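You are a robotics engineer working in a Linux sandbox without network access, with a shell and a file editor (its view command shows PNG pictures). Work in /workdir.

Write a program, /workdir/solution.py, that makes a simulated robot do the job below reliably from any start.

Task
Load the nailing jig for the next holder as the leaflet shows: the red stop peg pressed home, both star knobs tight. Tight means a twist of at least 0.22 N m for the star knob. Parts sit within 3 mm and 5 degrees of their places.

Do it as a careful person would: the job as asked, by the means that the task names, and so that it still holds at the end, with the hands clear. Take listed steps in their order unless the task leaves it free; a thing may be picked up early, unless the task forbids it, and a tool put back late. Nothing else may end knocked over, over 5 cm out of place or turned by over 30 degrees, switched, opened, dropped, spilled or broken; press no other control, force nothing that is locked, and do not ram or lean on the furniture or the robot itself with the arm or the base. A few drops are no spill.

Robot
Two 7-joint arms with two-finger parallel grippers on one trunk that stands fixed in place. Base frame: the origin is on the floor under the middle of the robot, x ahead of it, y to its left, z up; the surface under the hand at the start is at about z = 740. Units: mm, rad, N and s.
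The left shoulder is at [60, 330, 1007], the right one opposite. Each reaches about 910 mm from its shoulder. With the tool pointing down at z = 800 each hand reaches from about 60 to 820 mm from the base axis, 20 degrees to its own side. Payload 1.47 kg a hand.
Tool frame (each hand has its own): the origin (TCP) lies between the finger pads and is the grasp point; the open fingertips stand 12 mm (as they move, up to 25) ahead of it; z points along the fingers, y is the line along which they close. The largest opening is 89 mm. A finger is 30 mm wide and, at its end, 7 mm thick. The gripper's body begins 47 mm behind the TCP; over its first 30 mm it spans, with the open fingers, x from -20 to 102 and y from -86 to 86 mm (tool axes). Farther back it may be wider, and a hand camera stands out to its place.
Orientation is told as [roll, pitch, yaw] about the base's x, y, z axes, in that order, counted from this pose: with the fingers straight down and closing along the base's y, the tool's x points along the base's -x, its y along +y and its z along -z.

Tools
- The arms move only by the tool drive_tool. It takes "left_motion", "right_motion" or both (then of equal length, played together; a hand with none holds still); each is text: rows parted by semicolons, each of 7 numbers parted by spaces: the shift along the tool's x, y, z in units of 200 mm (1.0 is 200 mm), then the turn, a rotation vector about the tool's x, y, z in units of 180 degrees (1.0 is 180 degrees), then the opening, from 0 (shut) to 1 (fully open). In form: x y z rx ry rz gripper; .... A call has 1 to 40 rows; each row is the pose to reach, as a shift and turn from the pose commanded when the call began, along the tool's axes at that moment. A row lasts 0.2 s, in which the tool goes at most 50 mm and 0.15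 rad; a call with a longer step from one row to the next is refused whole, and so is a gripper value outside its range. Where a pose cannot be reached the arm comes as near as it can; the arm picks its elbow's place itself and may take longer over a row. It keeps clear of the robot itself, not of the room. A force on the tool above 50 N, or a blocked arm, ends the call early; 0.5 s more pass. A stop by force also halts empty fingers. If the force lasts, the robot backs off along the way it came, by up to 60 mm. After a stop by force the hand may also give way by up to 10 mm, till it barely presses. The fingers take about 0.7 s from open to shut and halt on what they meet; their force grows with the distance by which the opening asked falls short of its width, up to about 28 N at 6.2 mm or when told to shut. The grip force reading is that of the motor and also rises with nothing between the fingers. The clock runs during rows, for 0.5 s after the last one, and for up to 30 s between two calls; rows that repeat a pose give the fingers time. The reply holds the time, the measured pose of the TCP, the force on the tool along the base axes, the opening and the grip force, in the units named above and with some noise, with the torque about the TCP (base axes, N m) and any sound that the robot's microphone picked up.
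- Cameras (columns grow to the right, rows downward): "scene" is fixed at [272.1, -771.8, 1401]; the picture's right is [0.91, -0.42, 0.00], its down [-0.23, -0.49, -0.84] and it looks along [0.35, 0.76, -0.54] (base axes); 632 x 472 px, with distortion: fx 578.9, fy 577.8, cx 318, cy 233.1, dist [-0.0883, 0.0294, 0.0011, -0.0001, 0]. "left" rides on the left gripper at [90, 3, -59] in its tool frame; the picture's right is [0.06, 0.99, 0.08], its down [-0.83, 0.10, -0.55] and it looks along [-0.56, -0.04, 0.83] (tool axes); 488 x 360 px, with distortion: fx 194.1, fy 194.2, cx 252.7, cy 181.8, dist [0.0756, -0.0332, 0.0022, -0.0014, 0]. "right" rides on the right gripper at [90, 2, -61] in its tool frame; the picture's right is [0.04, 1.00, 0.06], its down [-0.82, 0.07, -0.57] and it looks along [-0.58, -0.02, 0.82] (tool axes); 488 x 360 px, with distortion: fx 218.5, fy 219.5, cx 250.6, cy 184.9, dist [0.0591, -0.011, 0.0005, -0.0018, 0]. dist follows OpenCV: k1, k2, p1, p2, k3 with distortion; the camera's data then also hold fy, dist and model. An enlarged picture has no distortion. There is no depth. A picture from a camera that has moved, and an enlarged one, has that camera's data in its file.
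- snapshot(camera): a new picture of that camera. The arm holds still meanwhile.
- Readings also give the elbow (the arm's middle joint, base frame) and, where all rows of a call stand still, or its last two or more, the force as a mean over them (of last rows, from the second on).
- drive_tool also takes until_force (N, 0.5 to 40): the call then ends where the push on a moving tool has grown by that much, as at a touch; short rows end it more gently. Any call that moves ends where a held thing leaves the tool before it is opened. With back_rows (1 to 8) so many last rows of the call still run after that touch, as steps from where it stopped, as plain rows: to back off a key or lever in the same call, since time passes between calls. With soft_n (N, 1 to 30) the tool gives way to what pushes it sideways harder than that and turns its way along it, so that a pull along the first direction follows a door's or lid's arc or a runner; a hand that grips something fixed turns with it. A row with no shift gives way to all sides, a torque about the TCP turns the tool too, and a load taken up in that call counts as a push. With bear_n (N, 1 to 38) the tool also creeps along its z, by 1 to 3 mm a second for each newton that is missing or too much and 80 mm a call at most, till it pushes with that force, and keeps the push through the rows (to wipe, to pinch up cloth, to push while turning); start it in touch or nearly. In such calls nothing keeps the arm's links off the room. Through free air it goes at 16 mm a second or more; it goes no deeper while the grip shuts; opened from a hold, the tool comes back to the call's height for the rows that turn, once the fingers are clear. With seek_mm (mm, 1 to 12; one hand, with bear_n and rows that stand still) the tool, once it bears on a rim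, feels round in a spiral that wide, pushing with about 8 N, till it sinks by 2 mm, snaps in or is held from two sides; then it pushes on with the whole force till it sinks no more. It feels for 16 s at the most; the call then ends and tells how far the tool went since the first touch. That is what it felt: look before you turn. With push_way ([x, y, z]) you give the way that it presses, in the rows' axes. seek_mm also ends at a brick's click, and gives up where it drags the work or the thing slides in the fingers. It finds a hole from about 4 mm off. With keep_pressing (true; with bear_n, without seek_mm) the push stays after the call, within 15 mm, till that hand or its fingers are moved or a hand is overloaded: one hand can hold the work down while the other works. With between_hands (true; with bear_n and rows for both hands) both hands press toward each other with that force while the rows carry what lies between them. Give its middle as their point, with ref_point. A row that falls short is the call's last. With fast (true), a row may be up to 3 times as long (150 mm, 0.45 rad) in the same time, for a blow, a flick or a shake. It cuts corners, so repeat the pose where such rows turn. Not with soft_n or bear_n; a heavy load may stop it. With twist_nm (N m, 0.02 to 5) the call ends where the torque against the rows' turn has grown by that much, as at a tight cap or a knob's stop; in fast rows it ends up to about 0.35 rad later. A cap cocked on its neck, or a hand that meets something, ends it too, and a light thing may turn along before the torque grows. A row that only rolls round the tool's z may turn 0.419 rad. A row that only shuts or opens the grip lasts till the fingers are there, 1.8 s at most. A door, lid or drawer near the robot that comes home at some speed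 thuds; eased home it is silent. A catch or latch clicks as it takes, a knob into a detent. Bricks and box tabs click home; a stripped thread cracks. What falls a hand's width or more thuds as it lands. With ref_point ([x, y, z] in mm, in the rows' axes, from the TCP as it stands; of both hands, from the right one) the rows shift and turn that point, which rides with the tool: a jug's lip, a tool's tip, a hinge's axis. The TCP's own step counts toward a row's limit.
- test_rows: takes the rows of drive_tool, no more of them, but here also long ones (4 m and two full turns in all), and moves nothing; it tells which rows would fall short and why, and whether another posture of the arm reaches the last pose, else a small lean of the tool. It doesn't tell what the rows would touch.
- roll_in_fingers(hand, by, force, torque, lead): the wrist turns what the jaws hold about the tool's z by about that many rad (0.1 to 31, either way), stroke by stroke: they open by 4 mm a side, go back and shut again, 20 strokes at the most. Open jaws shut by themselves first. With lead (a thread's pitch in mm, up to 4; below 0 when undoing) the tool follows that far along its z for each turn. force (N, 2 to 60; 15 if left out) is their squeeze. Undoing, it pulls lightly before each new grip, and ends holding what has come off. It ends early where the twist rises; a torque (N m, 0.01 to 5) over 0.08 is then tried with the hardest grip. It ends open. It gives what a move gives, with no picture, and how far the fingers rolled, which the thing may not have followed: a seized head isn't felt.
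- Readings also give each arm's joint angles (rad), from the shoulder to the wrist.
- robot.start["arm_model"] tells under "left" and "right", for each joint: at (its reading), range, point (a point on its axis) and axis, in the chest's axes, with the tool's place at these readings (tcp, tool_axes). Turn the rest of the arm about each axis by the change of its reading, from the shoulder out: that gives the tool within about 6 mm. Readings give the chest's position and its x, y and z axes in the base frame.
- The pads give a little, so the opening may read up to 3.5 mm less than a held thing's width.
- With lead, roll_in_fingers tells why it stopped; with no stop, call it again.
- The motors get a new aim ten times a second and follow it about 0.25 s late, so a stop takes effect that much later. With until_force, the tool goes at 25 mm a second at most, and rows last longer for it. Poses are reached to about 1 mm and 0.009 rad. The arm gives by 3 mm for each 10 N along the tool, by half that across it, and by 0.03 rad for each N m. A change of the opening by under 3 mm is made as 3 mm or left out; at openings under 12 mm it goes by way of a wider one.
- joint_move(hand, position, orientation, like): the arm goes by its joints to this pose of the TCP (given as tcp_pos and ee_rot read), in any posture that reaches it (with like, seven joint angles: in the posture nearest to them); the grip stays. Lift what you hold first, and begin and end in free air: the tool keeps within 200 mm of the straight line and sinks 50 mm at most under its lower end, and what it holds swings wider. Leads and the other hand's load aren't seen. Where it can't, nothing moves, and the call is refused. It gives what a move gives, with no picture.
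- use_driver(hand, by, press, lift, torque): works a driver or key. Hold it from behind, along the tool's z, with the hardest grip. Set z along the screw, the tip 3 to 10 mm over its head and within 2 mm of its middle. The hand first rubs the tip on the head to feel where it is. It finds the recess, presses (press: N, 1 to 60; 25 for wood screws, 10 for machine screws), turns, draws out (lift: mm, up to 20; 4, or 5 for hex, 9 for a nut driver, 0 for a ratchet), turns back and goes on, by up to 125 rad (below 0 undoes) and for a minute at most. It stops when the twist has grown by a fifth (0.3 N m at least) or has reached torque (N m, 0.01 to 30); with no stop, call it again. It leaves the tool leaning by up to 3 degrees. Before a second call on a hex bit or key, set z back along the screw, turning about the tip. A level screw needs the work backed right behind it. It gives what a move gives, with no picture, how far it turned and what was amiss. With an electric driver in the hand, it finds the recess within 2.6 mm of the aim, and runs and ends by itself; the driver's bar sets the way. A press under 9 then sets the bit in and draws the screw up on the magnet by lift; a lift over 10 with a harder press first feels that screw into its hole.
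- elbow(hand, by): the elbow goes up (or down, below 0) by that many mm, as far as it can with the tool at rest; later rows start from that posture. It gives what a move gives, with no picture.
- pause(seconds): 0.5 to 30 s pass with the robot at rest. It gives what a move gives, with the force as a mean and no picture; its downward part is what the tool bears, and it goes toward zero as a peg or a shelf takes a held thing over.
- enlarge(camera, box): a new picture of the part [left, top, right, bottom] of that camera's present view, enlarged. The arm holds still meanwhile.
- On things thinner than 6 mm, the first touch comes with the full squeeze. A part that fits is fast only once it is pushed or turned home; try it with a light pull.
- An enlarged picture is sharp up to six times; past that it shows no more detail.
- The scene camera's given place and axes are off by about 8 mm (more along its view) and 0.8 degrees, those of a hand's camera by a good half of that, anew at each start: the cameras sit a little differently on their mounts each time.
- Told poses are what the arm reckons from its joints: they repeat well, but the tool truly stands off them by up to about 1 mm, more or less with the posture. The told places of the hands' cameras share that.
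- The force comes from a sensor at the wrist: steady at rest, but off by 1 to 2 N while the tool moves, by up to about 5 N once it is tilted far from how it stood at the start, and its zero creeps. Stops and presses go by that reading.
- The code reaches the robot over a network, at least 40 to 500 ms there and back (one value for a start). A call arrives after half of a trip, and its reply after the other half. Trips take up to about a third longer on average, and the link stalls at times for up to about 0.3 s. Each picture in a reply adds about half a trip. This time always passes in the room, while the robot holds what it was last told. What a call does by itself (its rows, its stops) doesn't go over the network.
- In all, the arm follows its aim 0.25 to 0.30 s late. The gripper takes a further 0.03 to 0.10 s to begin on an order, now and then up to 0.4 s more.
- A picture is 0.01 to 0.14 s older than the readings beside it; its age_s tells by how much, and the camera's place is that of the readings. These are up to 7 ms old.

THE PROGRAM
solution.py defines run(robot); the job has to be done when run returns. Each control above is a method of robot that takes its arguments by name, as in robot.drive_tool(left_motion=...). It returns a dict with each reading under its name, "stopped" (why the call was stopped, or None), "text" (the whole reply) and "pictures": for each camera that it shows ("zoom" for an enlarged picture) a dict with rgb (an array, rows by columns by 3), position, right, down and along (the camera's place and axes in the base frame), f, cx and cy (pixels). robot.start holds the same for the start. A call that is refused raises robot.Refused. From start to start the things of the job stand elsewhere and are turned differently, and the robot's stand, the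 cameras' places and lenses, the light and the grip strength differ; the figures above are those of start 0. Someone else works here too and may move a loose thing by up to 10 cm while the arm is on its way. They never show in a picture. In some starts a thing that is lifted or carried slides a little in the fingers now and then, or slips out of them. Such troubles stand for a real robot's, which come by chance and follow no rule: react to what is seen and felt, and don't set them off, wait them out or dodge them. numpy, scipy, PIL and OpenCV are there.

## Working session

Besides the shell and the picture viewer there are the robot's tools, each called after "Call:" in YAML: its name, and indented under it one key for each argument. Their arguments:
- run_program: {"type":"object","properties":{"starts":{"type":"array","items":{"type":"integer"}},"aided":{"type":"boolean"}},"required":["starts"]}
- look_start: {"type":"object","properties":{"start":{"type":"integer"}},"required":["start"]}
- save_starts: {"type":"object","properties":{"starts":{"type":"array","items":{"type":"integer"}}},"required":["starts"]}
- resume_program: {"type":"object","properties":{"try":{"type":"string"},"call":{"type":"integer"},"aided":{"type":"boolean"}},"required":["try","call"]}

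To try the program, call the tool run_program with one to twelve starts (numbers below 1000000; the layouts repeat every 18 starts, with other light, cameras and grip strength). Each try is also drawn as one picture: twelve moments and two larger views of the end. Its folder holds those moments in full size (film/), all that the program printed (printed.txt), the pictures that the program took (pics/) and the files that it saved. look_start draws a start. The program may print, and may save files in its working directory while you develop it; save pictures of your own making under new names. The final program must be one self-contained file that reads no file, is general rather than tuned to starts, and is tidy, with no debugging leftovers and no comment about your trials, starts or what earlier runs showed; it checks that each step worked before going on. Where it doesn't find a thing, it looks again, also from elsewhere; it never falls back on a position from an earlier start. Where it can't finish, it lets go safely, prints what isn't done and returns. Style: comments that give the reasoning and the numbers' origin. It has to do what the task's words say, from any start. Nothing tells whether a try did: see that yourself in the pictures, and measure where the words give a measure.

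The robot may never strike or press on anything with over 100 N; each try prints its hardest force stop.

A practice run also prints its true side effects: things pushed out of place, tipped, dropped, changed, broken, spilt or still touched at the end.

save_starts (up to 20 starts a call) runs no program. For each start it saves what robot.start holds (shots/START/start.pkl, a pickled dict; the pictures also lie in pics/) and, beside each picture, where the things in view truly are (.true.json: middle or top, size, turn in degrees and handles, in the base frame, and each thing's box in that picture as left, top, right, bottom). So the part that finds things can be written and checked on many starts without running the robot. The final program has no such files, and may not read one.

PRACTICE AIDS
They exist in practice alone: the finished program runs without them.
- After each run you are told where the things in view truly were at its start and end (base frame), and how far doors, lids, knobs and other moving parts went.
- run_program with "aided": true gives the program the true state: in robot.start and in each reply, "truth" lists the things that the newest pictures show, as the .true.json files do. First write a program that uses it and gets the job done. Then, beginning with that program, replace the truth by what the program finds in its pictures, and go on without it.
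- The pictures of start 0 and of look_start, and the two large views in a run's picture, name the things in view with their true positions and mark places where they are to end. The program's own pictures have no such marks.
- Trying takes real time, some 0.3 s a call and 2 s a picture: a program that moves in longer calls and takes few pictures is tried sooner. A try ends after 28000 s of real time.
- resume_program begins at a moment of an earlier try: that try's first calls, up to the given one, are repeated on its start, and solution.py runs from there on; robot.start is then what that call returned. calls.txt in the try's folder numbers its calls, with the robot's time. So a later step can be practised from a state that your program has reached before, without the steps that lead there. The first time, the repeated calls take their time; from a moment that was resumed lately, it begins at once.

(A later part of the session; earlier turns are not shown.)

Call:
run_program:
  starts: [49,50,51,52,53,54,55,56,57,58,59,60]

```text
start 49: the program ran to its end; ended at 924 s after 409 calls; force stops 0; side effects: none; picture: runs/030_start49/film.png
truly, at the start (base frame, mm): side slat middle [644.0, 223.0, 777.0], turned -68.0 degrees; side slat middle [688.0, 239.0, 777.0], turned 112.0 degrees; tapered core middle [469.0, -276.0, 774.0], turned -111.0 degrees; face slat middle [602.0, 206.0, 795.0], turned 112.0 degrees; nail guide middle [671.0, -345.0, 759.0], turned -98.0 degrees; stop peg middle [508.0, 59.0, 803.0], turned -37.0 degrees; star knob middle [502.0, -57.0, 753.0], turned -105.0 degrees; star knob middle [467.0, -168.0, 753.0], turned -108.0 degrees; peg block middle [508.0, 59.0, 756.0], turned -96.0 degrees
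truly, at the end (base frame, mm): side slat middle [702.0, -73.0, 805.0], turned -101.0 degrees; side slat middle [625.0, -64.0, 805.0], turned -92.0 degrees; tapered core middle [663.0, -69.0, 793.0], turned -96.0 degrees; face slat middle [664.0, -69.0, 842.0], turned -96.0 degrees; nail guide middle [662.0, -68.0, 861.0], turned -97.0 degrees; stop peg middle [600.0, -62.0, 799.0], turned -45.0 degrees; star knob middle [671.0, 4.0, 861.0], turned -48.0 degrees; star knob middle [654.0, -142.0, 861.0], turned -49.0 degrees; slat stand middle [644.0, 222.0, 757.0], turned -67.0 degrees; peg block middle [508.0, 59.0, 756.0], turned -96.0 degrees
steps 14 calls 409 cpu 133 | #409 The jig is loaded.

start 50: the program ran to its end; ended at 2982 s after 1828 calls; force stops 0; side effects: none; picture: runs/030_start50/film.png
truly, at the start (base frame, mm): side slat middle [657.0, 327.0, 779.0], turned 92.0 degrees; side slat middle [570.0, 326.0, 779.0], turned -88.0 degrees; tapered core middle [597.0, -177.0, 777.0], turned -82.0 degrees; face slat middle [613.0, 327.0, 796.0], turned 92.0 degrees; nail guide middle [760.0, -233.0, 762.0], turned -116.0 degrees; stop peg middle [532.0, 145.0, 804.0], turned -40.0 degrees; star knob middle [517.0, -16.0, 757.0], turned -78.0 degrees; star knob middle [484.0, -111.0, 757.0], turned -98.0 degrees; peg block middle [532.0, 145.0, 760.0], turned -43.0 degrees; slat stand middle [613.0, 327.0, 761.0], turned -88.0 degrees
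truly, at the end (base frame, mm): side slat middle [812.0, 99.0, 753.0], turned -81.0 degrees; side slat middle [711.0, 57.0, 815.0], turned -90.0 degrees; tapered core middle [674.0, 54.0, 794.0], turned -86.0 degrees; face slat middle [614.0, 327.0, 796.0], turned 92.0 degrees; nail guide middle [760.0, -233.0, 762.0], turned -116.0 degrees; stop peg middle [532.0, 145.0, 804.0], turned -40.0 degrees; star knob middle [517.0, -16.0, 757.0], turned -78.0 degrees; star knob middle [484.0, -111.0, 757.0], turned -98.0 degrees; peg block middle [532.0, 145.0, 760.0], turned -43.0 degrees; slat stand middle [614.0, 327.0, 761.0], turned -88.0 degrees
steps 3 calls 1828 cpu 488 | #91 SLIP at [706.  91. 955.] | #91 Could not seat the far side slat: it has slipped out of the fingers. | #124 Could not seat the far side slat: it is no longer where it was. | #273 Could not seat the far side slat: no hand can get at it as it lies. | #339 Could not seat the far side slat: it has slid too far for the grip that the other hand meant to take. | #372 Could not seat the far side slat: it is no longer where it was. | #394 Could not seat the far side slat: it is no longer where it was. | #630 Could not seat the far side slat: it is no longer where it was. | #722 Could not seat the near side slat: it is no longer where it was. | #906 Could not seat the near side slat: no hand can get at it as it lies. | #980 Could not seat the near side slat: no hand can get at it as it lies. | #1217 Could not seat the near side slat: it is not to be found. | #1430 Could not seat the near side slat: it is no longer where it was. | #1460 Could not seat the near side slat: it is no longer where it was. | #1583 Could not seat the near side slat: no hand can get at it as it lies. | #1825 Could not seat the near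 side slat: it is not to be found. | #1828 Not done: seat the near side slat; seat the face slat; seat the stop peg; press the stop peg home; seat the na

start 51: the program ran to its end; ended at 2131 s after 1151 calls; force stops 1, the hardest at 50 N; side effects: none; picture: runs/030_start51/film.png
truly, at the start (base frame, mm): side slat middle [682.0, 247.0, 778.0], turned -111.0 degrees; side slat middle [604.0, 278.0, 778.0], turned -111.0 degrees; tapered core middle [526.0, -290.0, 776.0], turned -93.0 degrees; face slat middle [642.0, 261.0, 795.0], turned -111.0 degrees; nail guide middle [703.0, -281.0, 762.0], turned -59.0 degrees; stop peg middle [482.0, 89.0, 802.0], turned 84.0 degrees; star knob middle [500.0, -30.0, 757.0], turned -133.0 degrees; star knob middle [483.0, -99.0, 757.0], turned -98.0 degrees; peg block middle [482.0, 89.0, 759.0], turned -103.0 degrees
truly, at the end (base frame, mm): side slat middle [707.0, -32.0, 813.0], turned -97.0 degrees; side slat middle [637.0, -29.0, 804.0], turned -88.0 degrees; tapered core middle [672.0, -32.0, 793.0], turned -92.0 degrees; face slat middle [672.0, -31.0, 838.0], turned -92.0 degrees; nail guide middle [671.0, -31.0, 855.0], turned -93.0 degrees; stop peg middle [614.0, -29.0, 799.0], turned 82.0 degrees; star knob middle [675.0, 36.0, 855.0], turned -179.0 degrees; star knob middle [669.0, -98.0, 855.0], turned 177.0 degrees; peg block middle [482.0, 89.0, 759.0], turned -103.0 degrees; slat stand middle [641.0, 262.0, 760.0], turned -107.0 degrees
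steps 14 calls 1151 cpu 279 | #170 Could not seat the far side slat: it is no longer where it was. | #264 Could not seat the far side slat: no hand can get at it as it lies. | #374 Could not seat the far side slat: no hand can get at it as it lies. | #478 Could not seat the far side slat: no hand can get at it as it lies. | #518 Could not seat the far side slat: no hand can get at it as it lies. | #735 Could not seat the far side slat: it has slid too far for the grip that the other hand meant to take. | #786 Could not seat the far side slat: it has slid too far for the grip that the other hand meant to take. | #835 Could not seat the near side slat: no hand can get at it as it lies. | #1151 The jig is loaded.

start 52: the program ran to its end; ended at 912 s after 409 calls; force stops 0; side effects: none; picture: runs/030_start52/film.png
truly, at the start (base frame, mm): side slat middle [701.0, 253.0, 771.0], turned -118.0 degrees; side slat middle [663.0, 273.0, 771.0], turned -118.0 degrees; tapered core middle [577.0, -196.0, 769.0], turned -90.0 degrees; face slat middle [738.0, 232.0, 788.0], turned -118.0 degrees; nail guide middle [743.0, -204.0, 755.0], turned -88.0 degrees; stop peg middle [552.0, 140.0, 795.0], turned 79.0 degrees; star knob middle [533.0, 3.0, 750.0], turned -93.0 degrees; star knob middle [507.0, -108.0, 750.0], turned -124.0 degrees; peg block middle [552.0, 140.0, 752.0], turned -49.0 degrees
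truly, at the end (base frame, mm): side slat middle [652.0, 7.0, 797.0], turned -84.0 degrees; side slat middle [723.0, 8.0, 797.0], turned -94.0 degrees; tapered core middle [687.0, 7.0, 786.0], turned -89.0 degrees; face slat middle [687.0, 7.0, 832.0], turned -89.0 degrees; nail guide middle [686.0, 7.0, 848.0], turned -89.0 degrees; stop peg middle [628.0, 6.0, 792.0], turned 139.0 degrees; star knob middle [686.0, 74.0, 849.0], turned -67.0 degrees; star knob middle [687.0, -61.0, 849.0], turned -84.0 degrees; peg block middle [552.0, 140.0, 752.0], turned -49.0 degrees; slat stand middle [700.0, 252.0, 753.0], turned -117.0 degrees
steps 14 calls 409 cpu 90 | #265 Could not seat the nail guide: it is no longer where it was. | #409 The jig is loaded.

start 53: the program ran to its end; ended at 992 s after 407 calls; force stops 0; side effects: none; picture: runs/030_start53/film.png
truly, at the start (base frame, mm): side slat middle [748.0, 257.0, 771.0], turned 75.0 degrees; side slat middle [704.0, 268.0, 771.0], turned 75.0 degrees; tapered core middle [563.0, -223.0, 769.0], turned -87.0 degrees; face slat middle [661.0, 279.0, 789.0], turned -105.0 degrees; nail guide middle [730.0, -235.0, 754.0], turned -67.0 degrees; stop peg middle [531.0, 65.0, 797.0], turned -44.0 degrees; star knob middle [507.0, 8.0, 748.0], turned -118.0 degrees; star knob middle [492.0, -73.0, 748.0], turned -142.0 degrees; peg block middle [531.0, 65.0, 751.0], turned -96.0 degrees; slat stand middle [705.0, 269.0, 752.0], turned -105.0 degrees
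truly, at the end (base frame, mm): side slat middle [635.0, 3.0, 798.0], turned -85.0 degrees; side slat middle [710.0, 3.0, 798.0], turned -95.0 degrees; tapered core middle [672.0, 3.0, 787.0], turned -90.0 degrees; face slat middle [672.0, 3.0, 835.0], turned -90.0 degrees; nail guide middle [673.0, 3.0, 853.0], turned -90.0 degrees; stop peg middle [610.0, 3.0, 793.0], turned 14.0 degrees; star knob middle [672.0, 75.0, 853.0], turned 71.0 degrees; star knob middle [672.0, -69.0, 853.0], turned -4.0 degrees; peg block middle [531.0, 65.0, 751.0], turned -96.0 degrees; slat stand middle [704.0, 269.0, 752.0], turned -104.0 degrees
steps 14 calls 407 cpu 74 | #264 Could not seat the nail guide: it is no longer where it was. | #407 The jig is loaded.

start 54: the program ran to its end; ended at 801 s after 402 calls; force stops 0; side effects: none; picture: runs/030_start54/film.png
truly, at the start (base frame, mm): side slat middle [616.0, 279.0, 772.0], turned -78.0 degrees; side slat middle [572.0, 270.0, 772.0], turned -78.0 degrees; tapered core middle [560.0, -251.0, 769.0], turned -83.0 degrees; face slat middle [661.0, 287.0, 790.0], turned -78.0 degrees; nail guide middle [689.0, -293.0, 754.0], turned -99.0 degrees; stop peg middle [476.0, 114.0, 797.0], turned 86.0 degrees; star knob middle [465.0, 6.0, 748.0], turned -91.0 degrees; star knob middle [467.0, -121.0, 748.0], turned -114.0 degrees; peg block middle [476.0, 114.0, 751.0], turned -60.0 degrees; slat stand middle [616.0, 278.0, 752.0], turned -78.0 degrees
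truly, at the end (base frame, mm): side slat middle [615.0, -3.0, 799.0], turned -87.0 degrees; side slat middle [690.0, -5.0, 799.0], turned -96.0 degrees; tapered core middle [652.0, -5.0, 787.0], turned -92.0 degrees; face slat middle [653.0, -5.0, 836.0], turned -92.0 degrees; nail guide middle [651.0, -4.0, 854.0], turned -92.0 degrees; stop peg middle [590.0, -3.0, 793.0], turned 81.0 degrees; star knob middle [654.0, 68.0, 855.0], turned -44.0 degrees; star knob middle [650.0, -78.0, 855.0], turned -31.0 degrees; peg block middle [476.0, 114.0, 751.0], turned -60.0 degrees; slat stand middle [615.0, 279.0, 752.0], turned -79.0 degrees
steps 14 calls 402 cpu 76 | #49 Could not seat the core: it is no longer where it was. | #402 The jig is loaded.

start 55: the program ran to its end; ended at 999 s after 499 calls; force stops 1, the hardest at 50 N; side effects: none; picture: runs/030_start55/film.png
truly, at the start (base frame, mm): side slat middle [597.0, 304.0, 772.0], turned -70.0 degrees; side slat middle [638.0, 318.0, 772.0], turned 110.0 degrees; tapered core middle [535.0, -209.0, 769.0], turned -56.0 degrees; face slat middle [556.0, 289.0, 789.0], turned 110.0 degrees; nail guide middle [708.0, -209.0, 755.0], turned -99.0 degrees; stop peg middle [509.0, 168.0, 796.0], turned -156.0 degrees; star knob middle [491.0, -23.0, 750.0], turned -94.0 degrees; star knob middle [506.0, -111.0, 750.0], turned -90.0 degrees; peg block middle [509.0, 168.0, 752.0], turned -61.0 degrees; slat stand middle [597.0, 303.0, 753.0], turned -70.0 degrees
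truly, at the end (base frame, mm): side slat middle [636.0, 29.0, 798.0], turned -84.0 degrees; side slat middle [708.0, 31.0, 798.0], turned -94.0 degrees; tapered core middle [671.0, 30.0, 787.0], turned -89.0 degrees; face slat middle [672.0, 30.0, 833.0], turned -89.0 degrees; nail guide middle [671.0, 30.0, 850.0], turned -89.0 degrees; stop peg middle [612.0, 28.0, 792.0], turned -96.0 degrees; star knob middle [670.0, 99.0, 851.0], turned -58.0 degrees; star knob middle [673.0, -40.0, 851.0], turned -59.0 degrees; peg block middle [509.0, 168.0, 752.0], turned -61.0 degrees; slat stand middle [596.0, 302.0, 753.0], turned -69.0 degrees
steps 14 calls 499 cpu 93 | #189 Could not seat the face slat: it has slid too far to be seated in the way that was meant. | #195 Could not seat the face slat: as it was held it could not be seated. | #224 SLIP at [ 574. -212.  914.] | #224 Could not seat the face slat: it has slipped out of the fingers. | #344 SLIP at [ 708. -214.  903.] | #344 Could not seat the nail guide: it has slipped out of the fingers. | #499 The jig is loaded.

start 56: the program ran to its end; ended at 927 s after 392 calls; force stops 0; side effects: none; picture: runs/030_start56/film.png
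truly, at the start (base frame, mm): side slat middle [583.0, 296.0, 774.0], turned -87.0 degrees; side slat middle [539.0, 294.0, 774.0], turned -87.0 degrees; tapered core middle [518.0, -234.0, 771.0], turned -81.0 degrees; face slat middle [628.0, 297.0, 791.0], turned -87.0 degrees; nail guide middle [727.0, -285.0, 756.0], turned -84.0 degrees; stop peg middle [482.0, 123.0, 799.0], turned -17.0 degrees; star knob middle [482.0, -19.0, 751.0], turned -91.0 degrees; star knob middle [604.0, -230.0, 751.0], turned -105.0 degrees; peg block middle [482.0, 123.0, 753.0], turned -126.0 degrees
truly, at the end (base frame, mm): side slat middle [620.0, 11.0, 801.0], turned -85.0 degrees; side slat middle [694.0, 11.0, 801.0], turned -94.0 degrees; tapered core middle [657.0, 11.0, 789.0], turned -90.0 degrees; face slat middle [657.0, 11.0, 837.0], turned -89.0 degrees; nail guide middle [656.0, 11.0, 854.0], turned -89.0 degrees; stop peg middle [596.0, 10.0, 795.0], turned -18.0 degrees; star knob middle [656.0, 81.0, 855.0], turned 86.0 degrees; star knob middle [658.0, -61.0, 855.0], turned 73.0 degrees; peg block middle [482.0, 123.0, 753.0], turned -126.0 degrees; slat stand middle [582.0, 295.0, 754.0], turned -86.0 degrees
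steps 14 calls 392 cpu 139 | #392 The jig is loaded.

start 57: the program ran to its end; ended at 912 s after 390 calls; force stops 1, the hardest at 50 N; side effects: none; picture: runs/030_start57/film.png
truly, at the start (base frame, mm): side slat middle [676.0, 308.0, 765.0], turned 84.0 degrees; side slat middle [590.0, 319.0, 765.0], turned -96.0 degrees; tapered core middle [480.0, -187.0, 763.0], turned -73.0 degrees; face slat middle [633.0, 314.0, 783.0], turned 84.0 degrees; nail guide middle [719.0, -225.0, 749.0], turned -78.0 degrees; stop peg middle [533.0, 88.0, 790.0], turned -179.0 degrees; star knob middle [440.0, -23.0, 743.0], turned -46.0 degrees; star knob middle [597.0, -178.0, 743.0], turned -61.0 degrees; peg block middle [533.0, 88.0, 746.0], turned -55.0 degrees; slat stand middle [633.0, 314.0, 747.0], turned -96.0 degrees
truly, at the end (base frame, mm): side slat middle [693.0, 27.0, 792.0], turned -94.0 degrees; side slat middle [621.0, 26.0, 792.0], turned -84.0 degrees; tapered core middle [657.0, 26.0, 780.0], turned -89.0 degrees; face slat middle [657.0, 27.0, 827.0], turned -89.0 degrees; nail guide middle [656.0, 26.0, 844.0], turned -89.0 degrees; stop peg middle [597.0, 25.0, 786.0], turned -179.0 degrees; star knob middle [655.0, 95.0, 844.0], turned -49.0 degrees; star knob middle [658.0, -44.0, 844.0], turned -57.0 degrees; peg block middle [533.0, 88.0, 746.0], turned -55.0 degrees; slat stand middle [632.0, 314.0, 747.0], turned -96.0 degrees
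steps 14 calls 390 cpu 139 | #390 The jig is loaded.

start 58: the program ran to its end; ended at 892 s after 403 calls; force stops 0; side effects: none; picture: runs/030_start58/film.png
truly, at the start (base frame, mm): side slat middle [673.0, 186.0, 771.0], turned -96.0 degrees; side slat middle [717.0, 180.0, 771.0], turned 84.0 degrees; tapered core middle [517.0, -302.0, 768.0], turned -135.0 degrees; face slat middle [628.0, 191.0, 788.0], turned 84.0 degrees; nail guide middle [709.0, -330.0, 753.0], turned -115.0 degrees; stop peg middle [532.0, 121.0, 796.0], turned 51.0 degrees; star knob middle [492.0, -40.0, 748.0], turned -114.0 degrees; star knob middle [514.0, -137.0, 748.0], turned -91.0 degrees; peg block middle [532.0, 121.0, 750.0], turned -124.0 degrees; slat stand middle [673.0, 185.0, 751.0], turned -96.0 degrees
truly, at the end (base frame, mm): side slat middle [713.0, -71.0, 798.0], turned -101.0 degrees; side slat middle [638.0, -63.0, 798.0], turned -92.0 degrees; tapered core middle [676.0, -68.0, 786.0], turned -96.0 degrees; face slat middle [676.0, -67.0, 834.0], turned -96.0 degrees; nail guide middle [675.0, -67.0, 852.0], turned -97.0 degrees; stop peg middle [614.0, -61.0, 792.0], turned 44.0 degrees; star knob middle [684.0, 4.0, 853.0], turned -42.0 degrees; star knob middle [667.0, -139.0, 853.0], turned -46.0 degrees; peg block middle [532.0, 121.0, 750.0], turned -124.0 degrees; slat stand middle [669.0, 186.0, 751.0], turned -96.0 degrees
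steps 14 calls 403 cpu 139 | #403 The jig is loaded.

start 59: the program ran to its end; ended at 830 s after 382 calls; force stops 0; side effects: none; picture: runs/030_start59/film.png
truly, at the start (base frame, mm): side slat middle [701.0, 236.0, 771.0], turned -91.0 degrees; side slat middle [614.0, 238.0, 771.0], turned -91.0 degrees; tapered core middle [582.0, -315.0, 769.0], turned -107.0 degrees; face slat middle [657.0, 236.0, 788.0], turned -91.0 degrees; nail guide middle [720.0, -287.0, 754.0], turned -79.0 degrees; stop peg middle [486.0, 107.0, 796.0], turned 165.0 degrees; star knob middle [496.0, -23.0, 749.0], turned -81.0 degrees; star knob middle [479.0, -117.0, 749.0], turned -70.0 degrees; peg block middle [486.0, 107.0, 751.0], turned -126.0 degrees
truly, at the end (base frame, mm): side slat middle [700.0, -23.0, 798.0], turned -98.0 degrees; side slat middle [628.0, -19.0, 798.0], turned -88.0 degrees; tapered core middle [664.0, -22.0, 786.0], turned -93.0 degrees; face slat middle [664.0, -22.0, 833.0], turned -93.0 degrees; nail guide middle [663.0, -22.0, 850.0], turned -93.0 degrees; stop peg middle [604.0, -19.0, 792.0], turned 160.0 degrees; star knob middle [668.0, 47.0, 850.0], turned -124.0 degrees; star knob middle [660.0, -91.0, 850.0], turned -162.0 degrees; peg block middle [486.0, 107.0, 751.0], turned -126.0 degrees; slat stand middle [656.0, 236.0, 752.0], turned -90.0 degrees
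steps 14 calls 382 cpu 86 | #382 The jig is loaded.

start 60: the program ran to its end; ended at 951 s after 393 calls; force stops 0; side effects: none; picture: runs/030_start60/film.png
truly, at the start (base frame, mm): side slat middle [635.0, 257.0, 763.0], turned -79.0 degrees; side slat middle [593.0, 248.0, 763.0], turned -79.0 degrees; tapered core middle [549.0, -179.0, 760.0], turned -98.0 degrees; face slat middle [677.0, 264.0, 780.0], turned -79.0 degrees; nail guide middle [752.0, -173.0, 746.0], turned -70.0 degrees; stop peg middle [478.0, 191.0, 787.0], turned -10.0 degrees; star knob middle [567.0, 68.0, 741.0], turned -103.0 degrees; star knob middle [538.0, -57.0, 741.0], turned -108.0 degrees; peg block middle [478.0, 191.0, 743.0], turned -43.0 degrees; slat stand middle [635.0, 256.0, 744.0], turned -79.0 degrees
truly, at the end (base frame, mm): side slat middle [637.0, 39.0, 789.0], turned -83.0 degrees; side slat middle [708.0, 41.0, 789.0], turned -93.0 degrees; tapered core middle [673.0, 40.0, 778.0], turned -88.0 degrees; face slat middle [673.0, 40.0, 823.0], turned -88.0 degrees; nail guide middle [672.0, 40.0, 840.0], turned -88.0 degrees; stop peg middle [614.0, 37.0, 783.0], turned 51.0 degrees; star knob middle [676.0, -29.0, 841.0], turned 80.0 degrees; star knob middle [670.0, 107.0, 841.0], turned 90.0 degrees; peg block middle [478.0, 191.0, 743.0], turned -43.0 degrees; slat stand middle [635.0, 256.0, 744.0], turned -78.0 degrees
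steps 14 calls 393 cpu 79 | #393 The jig is loaded.
```

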